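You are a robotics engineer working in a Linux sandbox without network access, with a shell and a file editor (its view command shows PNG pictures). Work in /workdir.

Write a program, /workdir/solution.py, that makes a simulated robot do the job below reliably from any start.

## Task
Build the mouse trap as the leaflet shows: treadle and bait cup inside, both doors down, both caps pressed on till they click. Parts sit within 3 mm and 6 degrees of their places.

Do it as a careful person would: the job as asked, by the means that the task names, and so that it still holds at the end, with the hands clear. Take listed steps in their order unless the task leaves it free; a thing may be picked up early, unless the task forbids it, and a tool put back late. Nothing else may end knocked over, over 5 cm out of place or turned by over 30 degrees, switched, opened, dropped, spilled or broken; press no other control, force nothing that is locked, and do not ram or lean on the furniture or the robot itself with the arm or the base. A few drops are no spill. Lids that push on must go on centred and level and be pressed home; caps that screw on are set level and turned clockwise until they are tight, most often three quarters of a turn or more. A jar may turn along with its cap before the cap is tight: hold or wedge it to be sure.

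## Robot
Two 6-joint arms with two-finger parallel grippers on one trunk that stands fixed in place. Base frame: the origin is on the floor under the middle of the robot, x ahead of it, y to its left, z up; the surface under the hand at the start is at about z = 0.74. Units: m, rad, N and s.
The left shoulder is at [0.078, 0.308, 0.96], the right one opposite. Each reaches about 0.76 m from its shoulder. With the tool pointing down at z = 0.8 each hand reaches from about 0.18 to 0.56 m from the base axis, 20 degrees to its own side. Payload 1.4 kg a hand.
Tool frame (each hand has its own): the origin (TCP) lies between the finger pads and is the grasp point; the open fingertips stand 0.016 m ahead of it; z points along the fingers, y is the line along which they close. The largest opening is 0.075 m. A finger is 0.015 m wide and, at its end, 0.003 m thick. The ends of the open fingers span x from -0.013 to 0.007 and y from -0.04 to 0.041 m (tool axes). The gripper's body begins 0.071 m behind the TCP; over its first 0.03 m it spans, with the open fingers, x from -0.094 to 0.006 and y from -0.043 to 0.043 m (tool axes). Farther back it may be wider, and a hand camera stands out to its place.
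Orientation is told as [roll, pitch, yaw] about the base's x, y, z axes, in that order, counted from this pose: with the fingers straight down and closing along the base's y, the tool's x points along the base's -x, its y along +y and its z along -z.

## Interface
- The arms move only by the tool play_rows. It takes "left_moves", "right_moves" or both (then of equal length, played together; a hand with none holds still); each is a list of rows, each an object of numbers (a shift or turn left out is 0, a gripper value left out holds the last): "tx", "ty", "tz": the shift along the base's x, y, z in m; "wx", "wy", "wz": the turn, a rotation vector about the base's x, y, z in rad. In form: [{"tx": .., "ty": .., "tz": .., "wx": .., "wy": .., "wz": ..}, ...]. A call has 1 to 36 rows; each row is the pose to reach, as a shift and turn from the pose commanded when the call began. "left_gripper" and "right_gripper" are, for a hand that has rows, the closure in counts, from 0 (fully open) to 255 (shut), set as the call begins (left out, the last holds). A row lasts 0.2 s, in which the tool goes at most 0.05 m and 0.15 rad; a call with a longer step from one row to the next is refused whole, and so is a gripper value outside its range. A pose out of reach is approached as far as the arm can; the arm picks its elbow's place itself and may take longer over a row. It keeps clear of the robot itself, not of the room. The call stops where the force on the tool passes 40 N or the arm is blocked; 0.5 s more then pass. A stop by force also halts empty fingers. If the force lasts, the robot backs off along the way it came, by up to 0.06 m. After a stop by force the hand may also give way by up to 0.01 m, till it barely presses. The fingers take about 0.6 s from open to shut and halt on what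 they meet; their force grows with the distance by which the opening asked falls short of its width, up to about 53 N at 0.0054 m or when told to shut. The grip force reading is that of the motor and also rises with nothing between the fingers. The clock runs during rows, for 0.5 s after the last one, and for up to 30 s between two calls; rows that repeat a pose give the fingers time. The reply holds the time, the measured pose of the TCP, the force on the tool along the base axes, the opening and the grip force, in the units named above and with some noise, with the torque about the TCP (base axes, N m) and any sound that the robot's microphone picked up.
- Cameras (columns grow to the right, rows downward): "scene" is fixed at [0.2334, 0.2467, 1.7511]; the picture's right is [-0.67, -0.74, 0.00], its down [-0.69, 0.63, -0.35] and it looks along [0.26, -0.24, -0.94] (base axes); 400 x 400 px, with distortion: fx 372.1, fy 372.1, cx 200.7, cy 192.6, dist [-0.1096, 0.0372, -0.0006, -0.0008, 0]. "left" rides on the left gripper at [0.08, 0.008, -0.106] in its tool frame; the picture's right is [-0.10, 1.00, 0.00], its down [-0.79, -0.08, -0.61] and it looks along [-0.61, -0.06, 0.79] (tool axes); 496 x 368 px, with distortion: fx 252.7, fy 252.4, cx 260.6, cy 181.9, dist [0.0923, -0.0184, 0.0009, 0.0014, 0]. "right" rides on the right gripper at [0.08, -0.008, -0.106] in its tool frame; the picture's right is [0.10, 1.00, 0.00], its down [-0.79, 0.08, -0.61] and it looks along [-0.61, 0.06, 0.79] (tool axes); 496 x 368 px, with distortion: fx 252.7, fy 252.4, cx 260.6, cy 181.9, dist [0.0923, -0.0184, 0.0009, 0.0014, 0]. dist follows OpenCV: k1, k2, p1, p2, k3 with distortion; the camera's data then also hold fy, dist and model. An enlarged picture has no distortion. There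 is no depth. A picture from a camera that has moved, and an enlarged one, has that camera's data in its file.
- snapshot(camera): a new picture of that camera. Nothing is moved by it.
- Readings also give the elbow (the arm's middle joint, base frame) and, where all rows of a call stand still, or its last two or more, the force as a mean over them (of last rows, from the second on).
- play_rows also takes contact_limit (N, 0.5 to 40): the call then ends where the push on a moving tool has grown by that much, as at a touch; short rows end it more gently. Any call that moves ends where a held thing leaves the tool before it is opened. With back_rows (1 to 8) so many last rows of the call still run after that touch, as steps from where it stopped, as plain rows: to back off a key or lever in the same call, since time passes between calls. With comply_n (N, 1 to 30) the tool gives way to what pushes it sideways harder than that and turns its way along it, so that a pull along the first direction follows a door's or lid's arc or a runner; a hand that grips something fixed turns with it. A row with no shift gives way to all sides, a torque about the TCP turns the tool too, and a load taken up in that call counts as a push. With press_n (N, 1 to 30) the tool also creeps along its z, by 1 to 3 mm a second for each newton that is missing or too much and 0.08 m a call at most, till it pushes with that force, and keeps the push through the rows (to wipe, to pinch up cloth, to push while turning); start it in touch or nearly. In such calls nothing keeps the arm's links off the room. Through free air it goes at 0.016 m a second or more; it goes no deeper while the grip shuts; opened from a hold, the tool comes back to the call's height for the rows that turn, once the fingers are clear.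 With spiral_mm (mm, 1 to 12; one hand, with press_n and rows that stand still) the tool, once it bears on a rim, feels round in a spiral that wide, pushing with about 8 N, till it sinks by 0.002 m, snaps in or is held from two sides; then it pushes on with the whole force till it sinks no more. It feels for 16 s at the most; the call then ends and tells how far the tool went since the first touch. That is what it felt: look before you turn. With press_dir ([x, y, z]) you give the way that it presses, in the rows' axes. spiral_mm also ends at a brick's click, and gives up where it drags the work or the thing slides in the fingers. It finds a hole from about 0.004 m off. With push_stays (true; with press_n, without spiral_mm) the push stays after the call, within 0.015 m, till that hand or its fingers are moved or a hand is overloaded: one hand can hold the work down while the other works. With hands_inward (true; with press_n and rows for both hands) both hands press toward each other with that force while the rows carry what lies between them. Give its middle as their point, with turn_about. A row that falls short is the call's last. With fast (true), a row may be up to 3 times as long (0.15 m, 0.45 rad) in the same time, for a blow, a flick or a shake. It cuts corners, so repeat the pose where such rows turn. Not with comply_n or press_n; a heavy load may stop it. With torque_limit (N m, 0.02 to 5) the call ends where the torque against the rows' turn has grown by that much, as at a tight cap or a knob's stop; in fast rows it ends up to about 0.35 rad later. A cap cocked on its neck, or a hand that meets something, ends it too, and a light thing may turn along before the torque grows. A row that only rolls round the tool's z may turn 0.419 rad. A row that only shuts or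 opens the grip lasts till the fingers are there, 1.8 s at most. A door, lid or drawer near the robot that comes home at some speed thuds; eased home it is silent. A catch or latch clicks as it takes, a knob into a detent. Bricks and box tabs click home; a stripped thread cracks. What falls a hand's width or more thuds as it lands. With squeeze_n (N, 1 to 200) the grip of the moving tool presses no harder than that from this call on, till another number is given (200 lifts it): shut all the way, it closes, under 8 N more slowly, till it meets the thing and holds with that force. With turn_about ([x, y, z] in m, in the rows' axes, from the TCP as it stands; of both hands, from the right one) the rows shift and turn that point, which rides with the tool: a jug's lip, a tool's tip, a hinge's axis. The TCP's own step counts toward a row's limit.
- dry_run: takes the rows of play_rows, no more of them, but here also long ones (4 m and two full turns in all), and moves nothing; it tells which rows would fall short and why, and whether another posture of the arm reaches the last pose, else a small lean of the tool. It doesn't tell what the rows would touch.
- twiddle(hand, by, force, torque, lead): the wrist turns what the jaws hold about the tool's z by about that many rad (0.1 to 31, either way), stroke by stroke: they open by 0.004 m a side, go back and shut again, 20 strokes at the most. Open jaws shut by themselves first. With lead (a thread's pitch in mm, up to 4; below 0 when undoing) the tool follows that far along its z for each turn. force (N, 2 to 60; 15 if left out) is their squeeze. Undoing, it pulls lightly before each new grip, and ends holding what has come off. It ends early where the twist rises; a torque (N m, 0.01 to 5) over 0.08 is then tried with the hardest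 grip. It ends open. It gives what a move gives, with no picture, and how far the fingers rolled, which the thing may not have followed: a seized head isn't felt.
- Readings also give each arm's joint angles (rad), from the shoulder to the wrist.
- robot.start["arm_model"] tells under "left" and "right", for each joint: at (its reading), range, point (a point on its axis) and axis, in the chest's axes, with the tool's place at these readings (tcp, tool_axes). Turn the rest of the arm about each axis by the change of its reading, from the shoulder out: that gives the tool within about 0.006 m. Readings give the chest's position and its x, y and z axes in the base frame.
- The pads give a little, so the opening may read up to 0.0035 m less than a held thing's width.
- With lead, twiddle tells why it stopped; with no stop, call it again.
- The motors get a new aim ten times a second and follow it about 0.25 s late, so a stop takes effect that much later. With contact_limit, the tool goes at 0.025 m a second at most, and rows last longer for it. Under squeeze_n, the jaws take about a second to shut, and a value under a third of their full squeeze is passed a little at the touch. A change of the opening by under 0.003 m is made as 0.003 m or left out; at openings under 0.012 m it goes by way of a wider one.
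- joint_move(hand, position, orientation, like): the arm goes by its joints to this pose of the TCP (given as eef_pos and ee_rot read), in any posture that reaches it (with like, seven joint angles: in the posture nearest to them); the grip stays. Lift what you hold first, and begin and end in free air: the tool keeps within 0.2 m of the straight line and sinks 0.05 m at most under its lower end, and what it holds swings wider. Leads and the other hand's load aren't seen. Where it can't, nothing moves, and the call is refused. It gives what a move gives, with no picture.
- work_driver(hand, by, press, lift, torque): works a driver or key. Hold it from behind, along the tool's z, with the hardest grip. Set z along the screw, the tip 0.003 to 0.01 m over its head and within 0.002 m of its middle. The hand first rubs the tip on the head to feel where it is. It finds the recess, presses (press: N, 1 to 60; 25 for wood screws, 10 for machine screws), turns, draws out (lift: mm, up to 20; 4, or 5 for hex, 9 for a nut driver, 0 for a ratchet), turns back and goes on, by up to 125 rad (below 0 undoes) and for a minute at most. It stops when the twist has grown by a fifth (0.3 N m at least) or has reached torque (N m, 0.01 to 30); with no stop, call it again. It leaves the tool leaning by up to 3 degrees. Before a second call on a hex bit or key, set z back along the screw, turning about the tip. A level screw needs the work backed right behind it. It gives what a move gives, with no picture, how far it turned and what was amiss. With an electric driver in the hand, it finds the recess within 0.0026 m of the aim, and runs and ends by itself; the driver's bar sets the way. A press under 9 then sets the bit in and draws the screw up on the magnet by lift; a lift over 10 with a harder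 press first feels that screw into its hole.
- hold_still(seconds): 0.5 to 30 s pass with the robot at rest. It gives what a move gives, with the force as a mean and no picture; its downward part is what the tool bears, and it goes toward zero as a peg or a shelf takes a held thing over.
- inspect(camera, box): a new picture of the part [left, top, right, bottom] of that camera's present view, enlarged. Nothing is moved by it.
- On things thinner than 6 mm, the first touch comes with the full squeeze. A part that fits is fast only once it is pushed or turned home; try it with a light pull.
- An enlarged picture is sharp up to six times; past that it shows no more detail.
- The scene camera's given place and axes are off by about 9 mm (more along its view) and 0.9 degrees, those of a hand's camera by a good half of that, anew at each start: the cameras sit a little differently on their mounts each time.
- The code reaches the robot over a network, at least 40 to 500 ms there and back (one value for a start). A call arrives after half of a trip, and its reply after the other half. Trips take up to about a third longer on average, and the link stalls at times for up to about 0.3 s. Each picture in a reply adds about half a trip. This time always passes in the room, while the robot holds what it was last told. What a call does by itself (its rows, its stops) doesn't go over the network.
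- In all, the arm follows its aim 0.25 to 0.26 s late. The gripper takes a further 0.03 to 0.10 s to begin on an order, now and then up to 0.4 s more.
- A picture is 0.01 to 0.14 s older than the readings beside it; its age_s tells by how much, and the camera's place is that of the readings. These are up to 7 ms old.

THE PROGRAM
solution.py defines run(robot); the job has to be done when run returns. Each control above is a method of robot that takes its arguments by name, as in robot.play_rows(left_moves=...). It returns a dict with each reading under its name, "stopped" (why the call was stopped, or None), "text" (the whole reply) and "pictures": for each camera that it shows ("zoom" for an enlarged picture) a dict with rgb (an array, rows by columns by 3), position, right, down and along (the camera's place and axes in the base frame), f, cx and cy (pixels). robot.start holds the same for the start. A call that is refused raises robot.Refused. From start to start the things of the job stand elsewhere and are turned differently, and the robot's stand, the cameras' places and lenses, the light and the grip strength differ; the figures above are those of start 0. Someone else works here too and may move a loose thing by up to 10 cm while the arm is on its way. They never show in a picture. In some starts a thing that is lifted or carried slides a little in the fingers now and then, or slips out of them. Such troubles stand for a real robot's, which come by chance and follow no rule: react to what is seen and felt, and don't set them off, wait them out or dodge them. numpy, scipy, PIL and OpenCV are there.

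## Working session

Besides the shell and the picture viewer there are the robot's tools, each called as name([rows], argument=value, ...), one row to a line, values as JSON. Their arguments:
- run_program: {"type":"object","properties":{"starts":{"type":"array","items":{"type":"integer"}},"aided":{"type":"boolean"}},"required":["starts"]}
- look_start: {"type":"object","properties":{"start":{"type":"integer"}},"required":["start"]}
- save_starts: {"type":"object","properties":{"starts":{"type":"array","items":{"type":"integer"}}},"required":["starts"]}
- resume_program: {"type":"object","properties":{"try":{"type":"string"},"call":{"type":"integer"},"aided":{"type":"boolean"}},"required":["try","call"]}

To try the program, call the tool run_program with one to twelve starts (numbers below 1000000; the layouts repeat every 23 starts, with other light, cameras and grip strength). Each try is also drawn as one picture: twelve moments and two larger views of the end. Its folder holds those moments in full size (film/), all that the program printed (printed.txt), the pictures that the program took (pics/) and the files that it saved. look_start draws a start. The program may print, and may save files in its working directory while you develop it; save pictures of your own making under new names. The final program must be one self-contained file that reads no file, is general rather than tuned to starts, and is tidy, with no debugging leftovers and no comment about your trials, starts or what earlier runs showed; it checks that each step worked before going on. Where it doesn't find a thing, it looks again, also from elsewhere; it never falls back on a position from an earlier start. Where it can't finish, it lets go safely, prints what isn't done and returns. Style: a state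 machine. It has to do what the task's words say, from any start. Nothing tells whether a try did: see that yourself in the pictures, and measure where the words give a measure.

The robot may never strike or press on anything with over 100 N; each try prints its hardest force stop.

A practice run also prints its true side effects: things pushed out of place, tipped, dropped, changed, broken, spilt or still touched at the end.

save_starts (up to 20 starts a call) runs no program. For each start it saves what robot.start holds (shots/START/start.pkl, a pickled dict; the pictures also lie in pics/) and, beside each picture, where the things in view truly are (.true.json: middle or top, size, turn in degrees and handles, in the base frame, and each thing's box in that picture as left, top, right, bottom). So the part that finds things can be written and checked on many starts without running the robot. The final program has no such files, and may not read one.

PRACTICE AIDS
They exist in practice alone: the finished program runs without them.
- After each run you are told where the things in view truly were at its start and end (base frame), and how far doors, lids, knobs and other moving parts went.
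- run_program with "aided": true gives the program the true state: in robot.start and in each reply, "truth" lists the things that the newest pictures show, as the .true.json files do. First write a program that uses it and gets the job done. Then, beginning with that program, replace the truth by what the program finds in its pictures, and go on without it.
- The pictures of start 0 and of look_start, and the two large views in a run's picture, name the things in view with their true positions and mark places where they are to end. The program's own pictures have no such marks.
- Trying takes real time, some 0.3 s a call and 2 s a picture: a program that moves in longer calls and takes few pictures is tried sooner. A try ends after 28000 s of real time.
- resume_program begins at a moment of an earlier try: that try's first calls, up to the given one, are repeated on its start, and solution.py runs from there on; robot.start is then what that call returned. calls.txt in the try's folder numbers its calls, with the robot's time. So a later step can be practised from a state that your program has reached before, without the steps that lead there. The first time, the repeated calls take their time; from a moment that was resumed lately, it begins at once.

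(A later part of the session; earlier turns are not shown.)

```bash
cd /workdir; cat runs/038_start148/notes.txt | cut -c1-200 | sed -n '290,600p' | grep -v "held #\|board #\|settle\|LINE_UP\|INSERT" | head -90; cat dev/ov.py
```

```text
[371 521s]   off (-0.50 0.68 15.50 | 0.32 0.05 -0.17) side 1.00 up 15.50 F [-2.3, 3.4, -0.1]
[374 525s]  descend 14.3 (0.91 0.37 14.33 | 0.04 -0.55 0.17) lags [6.4, 0.2, -2.4, 1.2, -2.1, 1.5, 2.1, 4.9] F [-0.5, -0.1, 5.4]
[376 525s]   off (-0.93 2.47 11.08 | 0.50 0.13 -0.03) side 2.69 up 11.07 F [-0.5, -0.1, 5.4]
[376 525s] UNJAM cpu 91
[381 531s]   off (0.74 -1.63 12.80 | -0.16 0.16 -0.12) side 1.85 up 12.80 F [1.9, -1.9, 0.2]
[384 534s]   off (0.21 0.25 15.32 | 0.18 -0.16 -0.04) side 0.36 up 15.32 F [1.4, -1.6, 0.5]
[388 539s]  descend 11.2 (0.76 -2.24 11.21 | 0.10 -0.68 0.09) lags [1.3, -1.0, -1.0, 1.2, -1.5, 0.2, 3.5, 5.0] F [-1.6, 2.5, 4.6]
[390 539s]   off (-1.00 1.03 10.31 | 0.77 -0.18 -0.19) side 1.58 up 10.31 F [-1.6, 2.5, 4.6]
[390 539s] UNJAM cpu 92
[395 545s]   off (-0.92 0.18 16.54 | -0.02 0.20 -0.14) side 1.08 up 16.54 F [0.2, -0.5, 0.7]
[399 551s]  descend 12.8 (1.38 -0.53 12.85 | -0.24 -0.36 0.20) lags [5.0, 2.6, -0.0, 2.8, 1.3, 0.9, 4.2, 5.4] F [-2.0, 2.2, 4.8]
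[401 551s]   off (-1.12 1.45 10.56 | 0.37 0.27 -0.23) side 2.01 up 10.55 F [-2.0, 2.2, 4.8]
[401 551s] UNJAM cpu 94
[401 551s] TROUBLE the guide does not go into its place
[401 551s] RECOVER cpu 94
[403 558s] FIND_BOARD cpu 94
[415 563s]  scene board 
[415 563s] REROUTE cpu 96
[416 563s] CARRY cpu 96
[422 582s]   off (2.72 -0.59 31.39 | 0.00 -0.25 -0.29) side 3.06 up 31.39 F [0.2, 0.8, 0.0]
[425 585s]   off (-0.25 -0.39 13.32 | -0.14 0.35 -0.09) side 0.51 up 13.32 F [0.6, -0.4, 0.5]
[428 588s]   off (-0.32 -0.28 14.65 | -0.00 0.00 -0.06) side 0.49 up 14.65 F [-0.5, -0.1, 0.1]
[432 594s]  descend 12.5 (1.19 -0.62 12.46 | -0.12 -0.38 0.08) lags [-1.0, 2.4, -1.9, -0.0, 0.0, 1.0, 4.0, 5.8] F [-0.5, 1.2, 9.0]
[434 594s]   off (-1.23 1.39 10.44 | 0.47 0.14 0.05) side 1.91 up 10.44 F [-0.5, 1.2, 9.0]
[434 594s] UNJAM cpu 99
[439 599s]   off (-0.42 0.09 14.39 | 0.06 0.08 0.03) side 0.47 up 14.39 F [-0.1, -1.0, 0.6]
[443 605s]  descend 12.2 (0.53 -0.63 12.22 | -0.06 -0.35 0.04) lags [5.8, 0.8, -1.8, 0.8, -0.1, 0.4, 4.2, 5.5] F [-0.5, 0.9, 9.2]
[445 605s]   off (-1.08 1.37 10.42 | 0.46 0.04 0.21) side 1.91 up 10.42 F [-0.5, 0.9, 9.2]
[445 605s] UNJAM cpu 100
[450 610s]   off (0.08 -0.58 14.05 | -0.03 -0.04 -0.26) side 0.68 up 14.06 F [-1.1, 2.0, 0.4]
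[454 616s]  descend 11.3 (0.44 -0.04 11.34 | 0.17 -0.08 0.20) lags [5.5, 2.3, -1.3, 0.9, -0.9, 1.1, 4.1, 4.9] F [-2.2, 3.7, 7.3]
[456 616s]   off (-0.56 1.58 10.63 | 0.21 0.03 -0.07) side 1.75 up 10.62 F [-2.2, 3.7, 7.3]
[456 616s] UNJAM cpu 101
[461 622s]   off (0.36 -0.77 15.01 | 0.08 0.10 0.12) side 0.90 up 15.01 F [-0.3, 0.5, -0.1]
[465 628s]  descend 12.7 (1.43 -1.22 12.65 | -0.01 -0.51 0.25) lags [4.9, 2.0, -0.9, 2.3, -0.4, 1.5, 4.0, 6.0] F [-1.6, 1.7, 5.8]
[467 628s]   off (-1.19 1.21 10.38 | 0.59 0.10 -0.24) side 1.90 up 10.38 F [-1.6, 1.7, 5.8]
[467 628s] UNJAM cpu 102
[472 633s]   off (0.62 -0.88 14.40 | -0.13 -0.04 0.21) side 1.20 up 14.40 F [-0.6, 0.4, 0.3]
[476 639s]  descend 11.3 (0.36 -0.12 11.33 | -0.15 -0.49 0.21) lags [6.0, 1.1, -0.9, 0.9, -2.4, 1.0, 4.0, 4.9] F [-1.7, 2.8, 7.0]
[478 639s]   off (-1.16 1.15 10.37 | 0.65 0.13 -0.17) side 1.79 up 10.36 F [-1.7, 2.8, 7.0]
[478 639s] UNJAM cpu 103
[483 645s]   off (-0.10 -1.51 14.85 | -0.00 0.06 0.07) side 1.51 up 14.85 F [-0.6, 0.2, 0.0]
[486 648s]   off (0.11 -0.35 13.97 | -0.05 0.05 -0.05) side 0.40 up 13.97 F [0.7, -1.2, -1.1]
[490 654s]  descend 9.6 (0.61 0.46 9.60 | 0.19 -0.22 -0.03) lags [2.1, -0.5, 2.1, 0.6, -1.0, -0.6, 2.6, 4.7] F [-1.9, 2.0, 12.0]
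[492 654s]   off (-1.43 1.38 10.37 | 0.55 -0.17 -0.03) side 2.04 up 10.37 F [-1.9, 2.0, 12.0]
[492 654s] UNJAM cpu 105
[497 660s]   off (-0.63 -0.70 14.61 | -0.13 0.08 -0.41) side 1.25 up 14.61 F [-0.4, 1.2, 0.6]
[501 666s]  descend 10.6 (0.21 0.19 10.64 | 0.18 -0.44 0.28) lags [4.7, 3.1, -0.5, 3.4, -2.6, 0.3, 2.7, 5.4] F [0.1, 2.9, 10.3]
[503 666s]   off (-0.66 1.17 10.22 | 0.68 0.02 -0.15) side 1.47 up 10.22 F [0.1, 2.9, 10.3]
[503 666s] UNJAM cpu 106
[508 671s]   off (-0.24 -1.49 14.15 | 0.10 -0.25 -0.31) side 1.62 up 14.15 F [0.8, -0.2, -0.4]
[511 674s]   off (-0.61 0.17 14.18 | 0.19 -0.12 -0.31) side 0.92 up 14.18 F [-1.7, 2.9, 0.1]
[515 680s]  descend 12.6 (1.42 0.24 12.56 | 0.24 -0.52 0.20) lags [1.6, -1.4, 2.1, -1.4, 1.7, 2.0, 4.1, 5.3] F [-0.6, 0.3, 8.0]
[517 680s]   off (-1.14 2.78 10.80 | 0.18 -0.02 -0.29) side 3.19 up 10.79 F [-0.6, 0.3, 8.0]
[517 680s] UNJAM cpu 108
[522 686s]   off (0.50 -1.82 13.19 | -0.43 0.24 -0.30) side 2.05 up 13.18 F [0.1, 0.6, -0.3]
[525 689s]   off (-0.50 -0.70 15.08 | 0.14 -0.02 0.26) side 1.03 up 15.08 F [-0.1, -1.0, 0.6]
[529 695s]  descend 12.0 (0.45 -2.30 11.98 | 0.14 -0.74 -0.01) lags [2.0, -1.0, 2.6, -1.5, -1.8, 0.2, 3.1, 6.2] F [-1.1, 0.7, 7.9]
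[531 695s]   off (-1.00 0.96 10.16 | 0.77 -0.05 0.01) side 1.41 up 10.16 F [-1.1, 0.7, 7.9]
[531 695s] UNJAM cpu 109
[536 700s]   off (-0.59 -0.30 14.79 | 0.02 0.27 -0.09) side 0.75 up 14.79 F [1.6, -1.9, 0.0]
[540 706s]  descend 10.3 (0.59 -0.40 10.35 | -0.19 -0.31 0.25) lags [6.2, 2.5, -2.0, 2.4, -0.9, -0.2, 2.7, 5.1] F [-2.6, 3.4, 8.9]
[542 706s]   off (-0.91 1.41 10.30 | 0.54 0.35 -0.17) side 1.80 up 10.30 F [-2.6, 3.4, 8.9]
[542 706s] UNJAM cpu 110
[542 706s] TROUBLE the guide does not go into its place
[542 706s] RECOVER cpu 110
[544 713s] FIND_BOARD cpu 111
[544 713s] TROUBLE there is no clear way
[544 713s] RECOVER cpu 111
[544 713s] FIND_BOARD cpu 111
[544 713s] TROUBLE there is no clear way
[544 713s] RECOVER cpu 111
[544 713s] FIND_BOARD cpu 111
[544 713s] TROUBLE there is no clear way
[544 713s] RECOVER cpu 111
[544 713s] FIND_BOARD cpu 111
[544 713s] TROUBLE there is no clear way
[544 713s] RECOVER cpu 111
[544 713s] FIND_BOARD cpu 111
[544 713s] TROUBLE there is no clear way
[544 713s] RECOVER cpu 111
[544 713s] FIND_BOARD cpu 111
[544 713s] TROUBLE there is no clear way
[544 713s] RECOVER cpu 111
[544 713s] FIND_BOARD cpu 111
[544 713s] TROUBLE there is no clear way
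[544 713s] RECOVER cpu 111
[544 713s] FIND_BOARD cpu 111
[544 713s] TROUBLE there is no clear way
[544 713s] RECOVER cpu 111
import sys,cv2,glob,numpy as np
run=glob.glob('/workdir/runs/*'+sys.argv[1])[-1] if not sys.argv[1][0]=='/' else sys.argv[1]
run=sorted(glob.glob('/workdir/runs/*'+sys.argv[1]))[-1] if not sys.argv[1][0]=='/' else sys.argv[1]
ks=[]
for a in sys.argv[2:]:
    ks+=list(range(int(a.split('-')[0]),int(a.split('-')[-1])+1))
ims=[cv2.imread(f'{run}/ov/{k:03d}.jpg') for k in ks];ims=[cv2.resize(i,(496,369)) for i in ims if i is not None]
n=3 if len(ims)>4 else 2
if len(ims)<=2: ims=[cv2.resize(i,None,fx=1.5,fy=1.5,interpolation=cv2.INTER_CUBIC) for i in ims];n=len(ims)
while len(ims)%n: ims.append(ims[0]*0)
cv2.imwrite('/workdir/dev/o.png',np.vstack([np.hstack(ims[k:k+n]) for k in range(0,len(ims),n)]))
```

```bash
cd /workdir/dev; python ov.py 038_start148 60 63 64 71 73 74
```

```text
(no output)
```

View /workdir/dev/o.png

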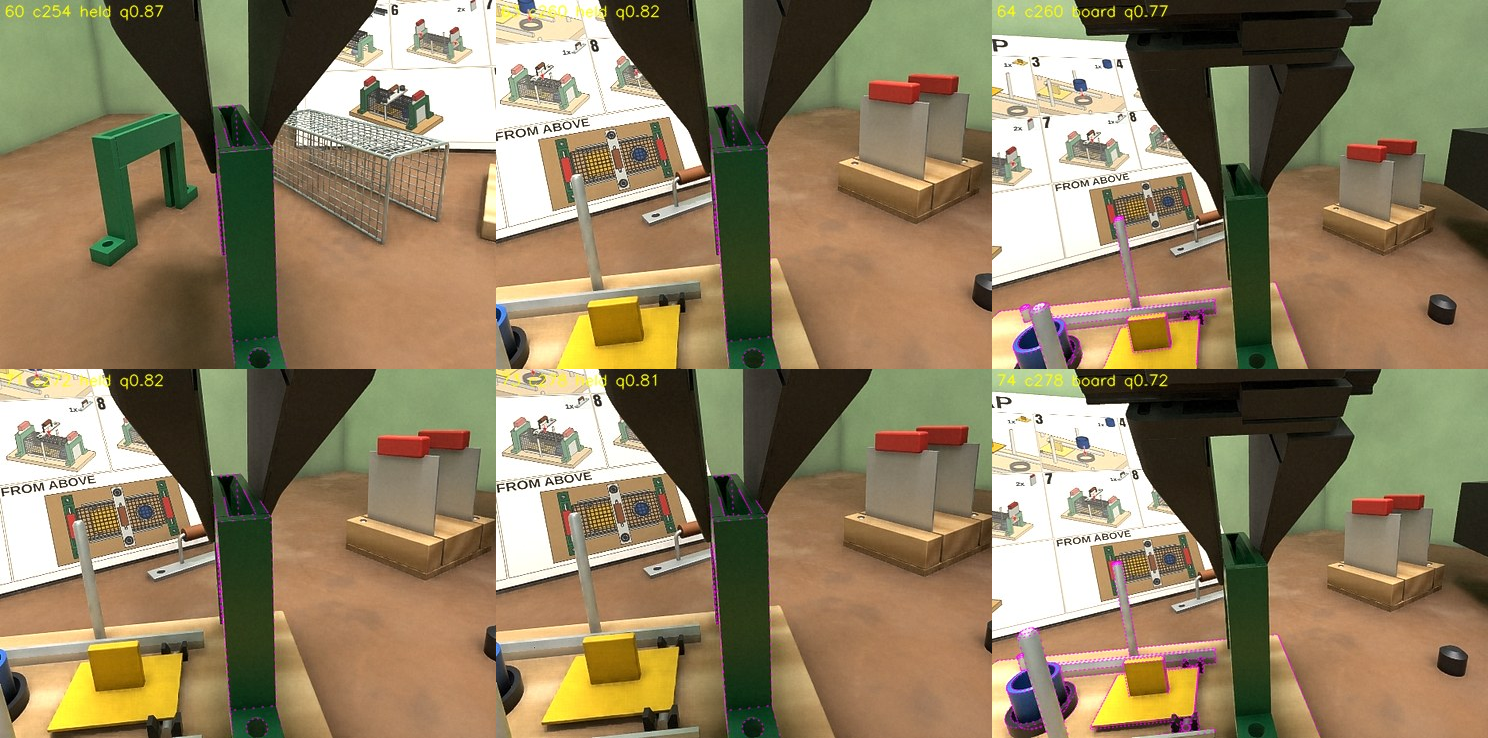

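```bash
cd /workdir/dev; python ov.py 038_start148 60 97; cat ../src/i_eyes.py
```

```text
# ---------------------------------------------------------------- looking

def best_of(matches):
    return max(matches, key=lambda match: match.quality * min(1, match.count / 12))


def track(views, shape, T, prior, screens, reach, widths=FINE):
    """The better of the fits from the expected pose and from the likeliest place within reach of it."""
    view = views[0]
    offset, _ = slide(view, shape, T, min(reach * view.f / max(apply(T, shape.middle)[2], 0.1), 150), screens,
                      2.0 if widths is FINE else 3.0)
    starts = [T] + [swung(view, shape, T, offset)] * bool(np.linalg.norm(offset) > 2)
    return best_of([fit(views, shape, start, prior, screens, widths, T) for start in starts])


def track_part(view, kind, T, prior, screens, reach):
    """Tracks a loose part, and makes sure that the fit is not one that only looks alike."""
    if kind is TUNNEL:
        return Weave(view, kind.shape, T, screens).fit(T, prior, screens)
    match = track([view], kind.shape, T, prior, screens, reach)
    if kind is TREADLE and (other := fit([view], kind.shape, match.T @ HALF_TURN, prior, screens)).quality > match.quality + 0.03:
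        return other
    return match


def refit_door(view, T, prior, screens):
    """A new fit for a door whose blank face does not end where pose T has its foot, or None.

    An edge behind the door is easily taken for its foot. The true one is the first change of colour down the face.
    """
    heights, side = np.arange(45, -15, -0.5) * MM, np.copysign(1.05 * MM, inv(T)[0, 3])
    uv = view.pixels(np.array([apply(T, [(side, y * MM, z) for y in range(-18, 19, 3)]) for z in heights]))
    pitch = np.linalg.norm(uv[2:] - uv[:-2], axis=2)
    if pitch.min() < 0.3 or not view.shows(uv[heights > -3 * MM]).all():
        return None
    face = sample(view.smooth(1.0), uv) @ (np.eye(3) - 0.27)
    slope = np.median(np.linalg.norm(face[2:] - face[:-2], axis=2) / pitch, axis=1)
    end = next((z for z, here, below in zip(heights[1:], slope, slope[1:]) if here > max(below, 0.145)), 0)
    miss = view.pixels(apply(T, end * Z)) - view.pixels(T[:3, 3])
    if np.linalg.norm(miss) < 1.5:
        return None
    J = slopes(view, T, np.zeros((1, 3)), unit(miss)[None])[0]
    prior = prior + 30 * np.outer(J, J)
    return fit([view], DOOR.shape, T @ exp6(np.linalg.solve(prior, 30 * J * np.linalg.norm(miss))), prior, screens, FINE)


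class Eyes:
    """Keeps the world and the calibration in step with what the cameras show."""

    def __init__(self, robot, world, hands, calibration):
        self.robot, self.world, self.hands, self.calibration = robot, world, hands, calibration

    def sharp_view(self, camera):
        """All that a camera shows, enlarged, and the plain picture of it."""
        whole = self.robot.snapshot(camera=camera)["pictures"][camera]
        size = np.tile(whole["rgb"].shape[1::-1], 2)
        boxes = [(size * [x, y, x + 6, y + 6] // 16).tolist() for y in (0, 5, 10) for x in (0, 5, 10)]
        return stitched(whole, [self.robot.inspect(camera=camera, box=box)["pictures"]["zoom"] for box in boxes]), whole

    def scene_view(self):
        (view, whole), camera = self.sharp_view("scene"), self.calibration.scene()
        self.world.table.take_in(View(whole), camera)
        view.blind |= silhouette(view, FRAME.shape.corners[:1], inv(camera))
        for hand in self.hands:
            blind_arm(view, camera, hand.name, hand.joints())
        return view, camera

    def hand_view(self, hand, sharp=False):
        view = self.sharp_view(hand.name)[0] if sharp else hand.picture()
        fingers = silhouette(view, gripper_shape(hand.width, False).corners, inv(hand.mount()))
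        view.blind |= cv2.dilate(fingers, np.ones((11, 11)))
        return view, hand.camera()

    def screens(self, hand, *skip):
        """All that may hide something from the hand's camera."""
        back = inv(hand.camera())
        if hand.load:
            hand.load.T = hand.tool() @ hand.hold
        return [(gripper_shape(hand.width, False), inv(hand.mount()), MM)] + [
            (thing.shape, back @ thing.T, 0.5 * MM) for thing in self.world.things[1:] if thing not in skip]

    def find_leaflet(self, view, camera):
        world = self.world
        T = Sight(view, camera, world.table).search(LEAFLET)
        if T is not None:
            world.things = [thing for thing in world.things if thing.kind is not LEAFLET]
            world.add(LEAFLET, T)

    def find_board(self, view, camera):
        """Finds the board, with all that is built on it, in a view of the scene camera; tells whether it is found."""
        world, calibration, board = self.world, self.calibration, self.world.board
        kind = Kind("board", board.shape if board else BOARD.shape, 1, BOARD.look, rest=BOARD_TOP)
        T = Sight(view, camera, world.table, world.of(LEAFLET)).search(kind)
        if T is None:
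            return False
        if board:
            T = min((T, T @ HALF_TURN), key=lambda T: gap(T, board.T)[1])
        if not board or gap(T, board.T)[0] > 8 * MM or gap(T, board.T)[1] > 4 * DEG:
            calibration.set_board(BOARD.levelled(T), 0.05)
            expected = calibration.expect(lambda: inv(calibration.scene()) @ calibration.board())
            calibration.absorb(expected, fit([view], kind.shape, expected[0], np.linalg.inv(expected[2])))
            world.board = board or world.add(BOARD, T)
            world.board.T = calibration.board()
        return True

    def settle_flip(self, hand):
        """Makes sure from near by which end of the bare board is which."""
        board = self.world.board
        view, T = hand.picture(apply(board.T, board.shape.hull), 20), inv(hand.camera()) @ board.T
        same, flipped = (fit([view], board.shape, T @ R, belief(2, 1), self.screens(hand, board)) for R in (np.eye(4), HALF_TURN))
        if flipped.quality > same.quality + 0.03:
            board.T = board.T @ HALF_TURN
            self.calibration.set_board(board.T, 3 * MM)

    def audit(self, view, camera, things):
        """Forgets those of the things in whose place the bare table shows."""
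        sight = Sight(view, camera, self.world.table, self.world.of(LEAFLET, BOARD))
        for thing in things:
            if sight.bare(thing):
                self.world.miss(thing)

    def take_stock(self, view, camera):
        """Searches a view for the parts that are missing."""
        world = self.world
        sight = Sight(view, camera, world.table, world.of(LEAFLET, BOARD, *PARTS) + world.ghosts)
        for kind in PARTS:
            while kind in world.missing() and (T := sight.search(kind)) is not None:
                sight.cover(kind.shape, world.add(kind, kind.levelled(T)).T)
            for rack in world.of(RACK) if kind is DOOR else ():
                sight.cover(rack.shape, rack.T)

    def close_sight(self, hand, kind):
        """A sharp sight for finding a fallen part, which may lie on the board, next to its like."""
        world = self.world
        self.measure_board(hand, [hand.picture()])
        twins = [Thing(kind, world.board.T @ T) for seat, T in world.built.items() if seat.kind is kind]
        return Sight(*self.hand_view(hand, True), world.table, world.of(LEAFLET, *PARTS) + twins, [world.board])

    def measure_fingers(self, hand):
        """Learns from the fingers in the picture how the camera sits on the hand; tells whether they are seen."""
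        shape = finger_outline(hand.width)
        view = hand.picture(apply(hand.tool(), shape.points), 30)
        expected = T, _, S = self.calibration.expect(lambda: inv(hand.mount()))
        starts = [shift(z=depth * MM) @ T for depth in (0, -6, 6, -12, 12, -18, 18)]
        starts = [glided(view, shape, start, slide(view, shape, start, 60)[0], Z) for start in starts]
        match = best_of([fit([view], shape, start, np.linalg.inv(S), (), (8, 5, 3, 2, 1.2, 1), T) for start in [T] + starts])
        if match.quality > 0.65:
            self.calibration.absorb(expected, match)
        return match.quality > 0.65

    def expect_board(self, hand):
        return self.calibration.expect(lambda: inv(hand.camera()) @ self.calibration.board(), hand.name)

    def measure_board(self, hand, views, reach=0.01, learn=True):
        """The board's pose as the hand sees it, or None. Without learn the arm may be bent by a push."""
        board, screens = self.world.board, self.screens(hand, self.world.board)
        expected = T, _, S = self.expect_board(hand)
        slack = carried(inv(T) @ inv(hand.mount()))
        slack = 0 if learn else slack @ np.linalg.inv(belief(3, 0.7)) @ slack.T
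        match = track(views, board.shape, T, np.linalg.inv(S + slack), screens, reach, FINE if reach < 0.02 else COARSE)
        if match.quality < GOOD_FIT or match.count < 30:
            return None
        seen = hand.camera() @ match.T
        if learn:
            surprise = log6(inv(T) @ match.T)
            if surprise @ np.linalg.solve(S, surprise) > 40:
                self.calibration.loosen_board(np.linalg.norm(surprise[:3]) + MM)
                expected = self.expect_board(hand)
                match = fit(views, board.shape, match.T, np.linalg.inv(expected[2]), screens, mean=T)
            self.calibration.absorb(expected, match)
            board.T = self.calibration.board()
            seen = hand.camera() @ match.T
        return seen

    def measure_loose(self, hand, thing, reach=6 * MM):
        """The pose of a loose thing as the hand sees it from near by, or None. What is hidden keeps its last pose."""
        kind, view = thing.kind, hand.picture(apply(thing.T, thing.shape.hull), 25)
        if kind is BOARD:
            return self.measure_board(hand, [view])
        camera, screens = hand.camera(), self.screens(hand, thing)
        if len(outline(view, kind.shape, inv(camera) @ thing.T, screens)[0]) < 8:
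            return thing.T
        match = track_part(view, kind, inv(camera) @ thing.T, loose(kind, thing.T, 4, 4), screens, reach)
        if match.quality < GOOD_FIT:
            return None
        self.world.move(thing, (kind.levelled if kind.stands(thing.T) else kind.at_rest)(camera @ match.T))
        return camera @ match.T

    def find_again(self, hand, thing):
        """Looks for a part in and round the place where it was last seen; tells whether it is found."""
        world, kind = self.world, thing.kind
        if not kind.stands(thing.T):
            return self.measure_loose(hand, thing, 12 * MM) is not None
        view, camera = self.hand_view(hand)
        screens, back = self.screens(hand, thing, thing.stand), inv(camera)
        known = [one for one in world.of(LEAFLET, BOARD, *PARTS) if one is not thing]
        places = [thing.T, Sight(view, camera, world.table, known).search(kind)]
        matches = [track_part(view, kind, back @ T, loose(kind, kind.levelled(T), 5, 5), screens, 8 * MM)
                   for T in places if T is not None]
        matches[0].quality += 0.05
        match = best_of(matches)
        self.audit(view, camera, [one for one in world.near(thing.T) if one is not thing])
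        if match.quality < GOOD_FIT:
            return False
        world.move(thing, kind.like(kind.levelled(camera @ match.T), thing.T))
        return self.measure_loose(hand, thing) is not None or gap(thing.T, places[0])[0] > 0.02

    def measure_held(self, hand, free=True):
        """Measures how the thing sits in the fingers, in free air or not, and whether it has slid; returns the picture."""
        thing, mount = hand.load, hand.mount()
        view = hand.picture(apply(hand.tool() @ hand.hold, thing.shape.hull), 40)
        screens, (mean, prior) = self.screens(hand, thing), hand.held
        widths = FINE[2:] if thing.quality else FINE
        match = fit([view], thing.shape, inv(mount) @ hand.hold, prior, screens, widths, inv(mount) @ mean)
        if match.quality < max(GOOD_FIT + 0.1, (thing.quality or 0.72) - 0.06):
            wide = in_fingers(hand.hold, 6, 12)
            slips = [PAD @ exp6([x * MM, 0, z * MM, 0, angle * DEG, 0]) @ inv(PAD) @ hand.hold
                     for x, z in ((0, 0), (0, 4), (0, 8), (4, 2), (-4, 2)) for angle in (0, -7, 7, -16, 16, -28, 28)]
            other = max((fit([view], thing.shape, inv(mount) @ T, wide, screens, (8, 5, 3, 1.5, 1)) for T in slips),
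                        key=lambda other: other.quality ** 2 * other.count)
            if other.quality > max(GOOD_FIT, match.quality + 0.1, match.quality * match.count / (other.count or 1)):
                match = other
                hand.trust(mount @ match.T, 1.2, 1.5)
        if free and thing.kind is DOOR and abs(hand.hold[1, 1]) > 0.9:
            other = refit_door(view, match.T, in_fingers(hand.hold, 2, 6), screens)
            if other and other.quality > GOOD_FIT:
                match = other
                hand.trust(mount @ match.T, 0.5, 0.4)
        if match.quality > 0.3:
            hand.hold = mount @ match.T
            if not thing.quality:
                hand.trust(hand.hold, 0.5, 0.4)
        thing.quality = match.quality
        return view

    def sees_seated(self, hand, seat, local):
        """Whether the hand's camera shows that a part sits in the seat, turned as in pose local."""
        board, kind, rest = self.world.board, seat.kind, self.world.assembly(seat)
        views = [hand.picture(apply(board.T @ local, kind.shape.hull), 40), hand.picture()]
        before, board.shape = board.shape, joined([(rest, np.eye(4)), (kind.shape, local)])
        seen, board.shape = self.measure_board(hand, views), before
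        if seen is None:
            return False
        T, prior = inv(hand.camera()) @ seen, belief(1.5, (1, 1, 0.5 if kind.round else 2))
        match = track(views[:1], kind.shape, T @ local, prior, self.screens(hand, board) + [(rest, T, 0)], 5 * MM)
        return match.quality > GOOD_FIT and seat.takes(inv(T) @ match.T)
```

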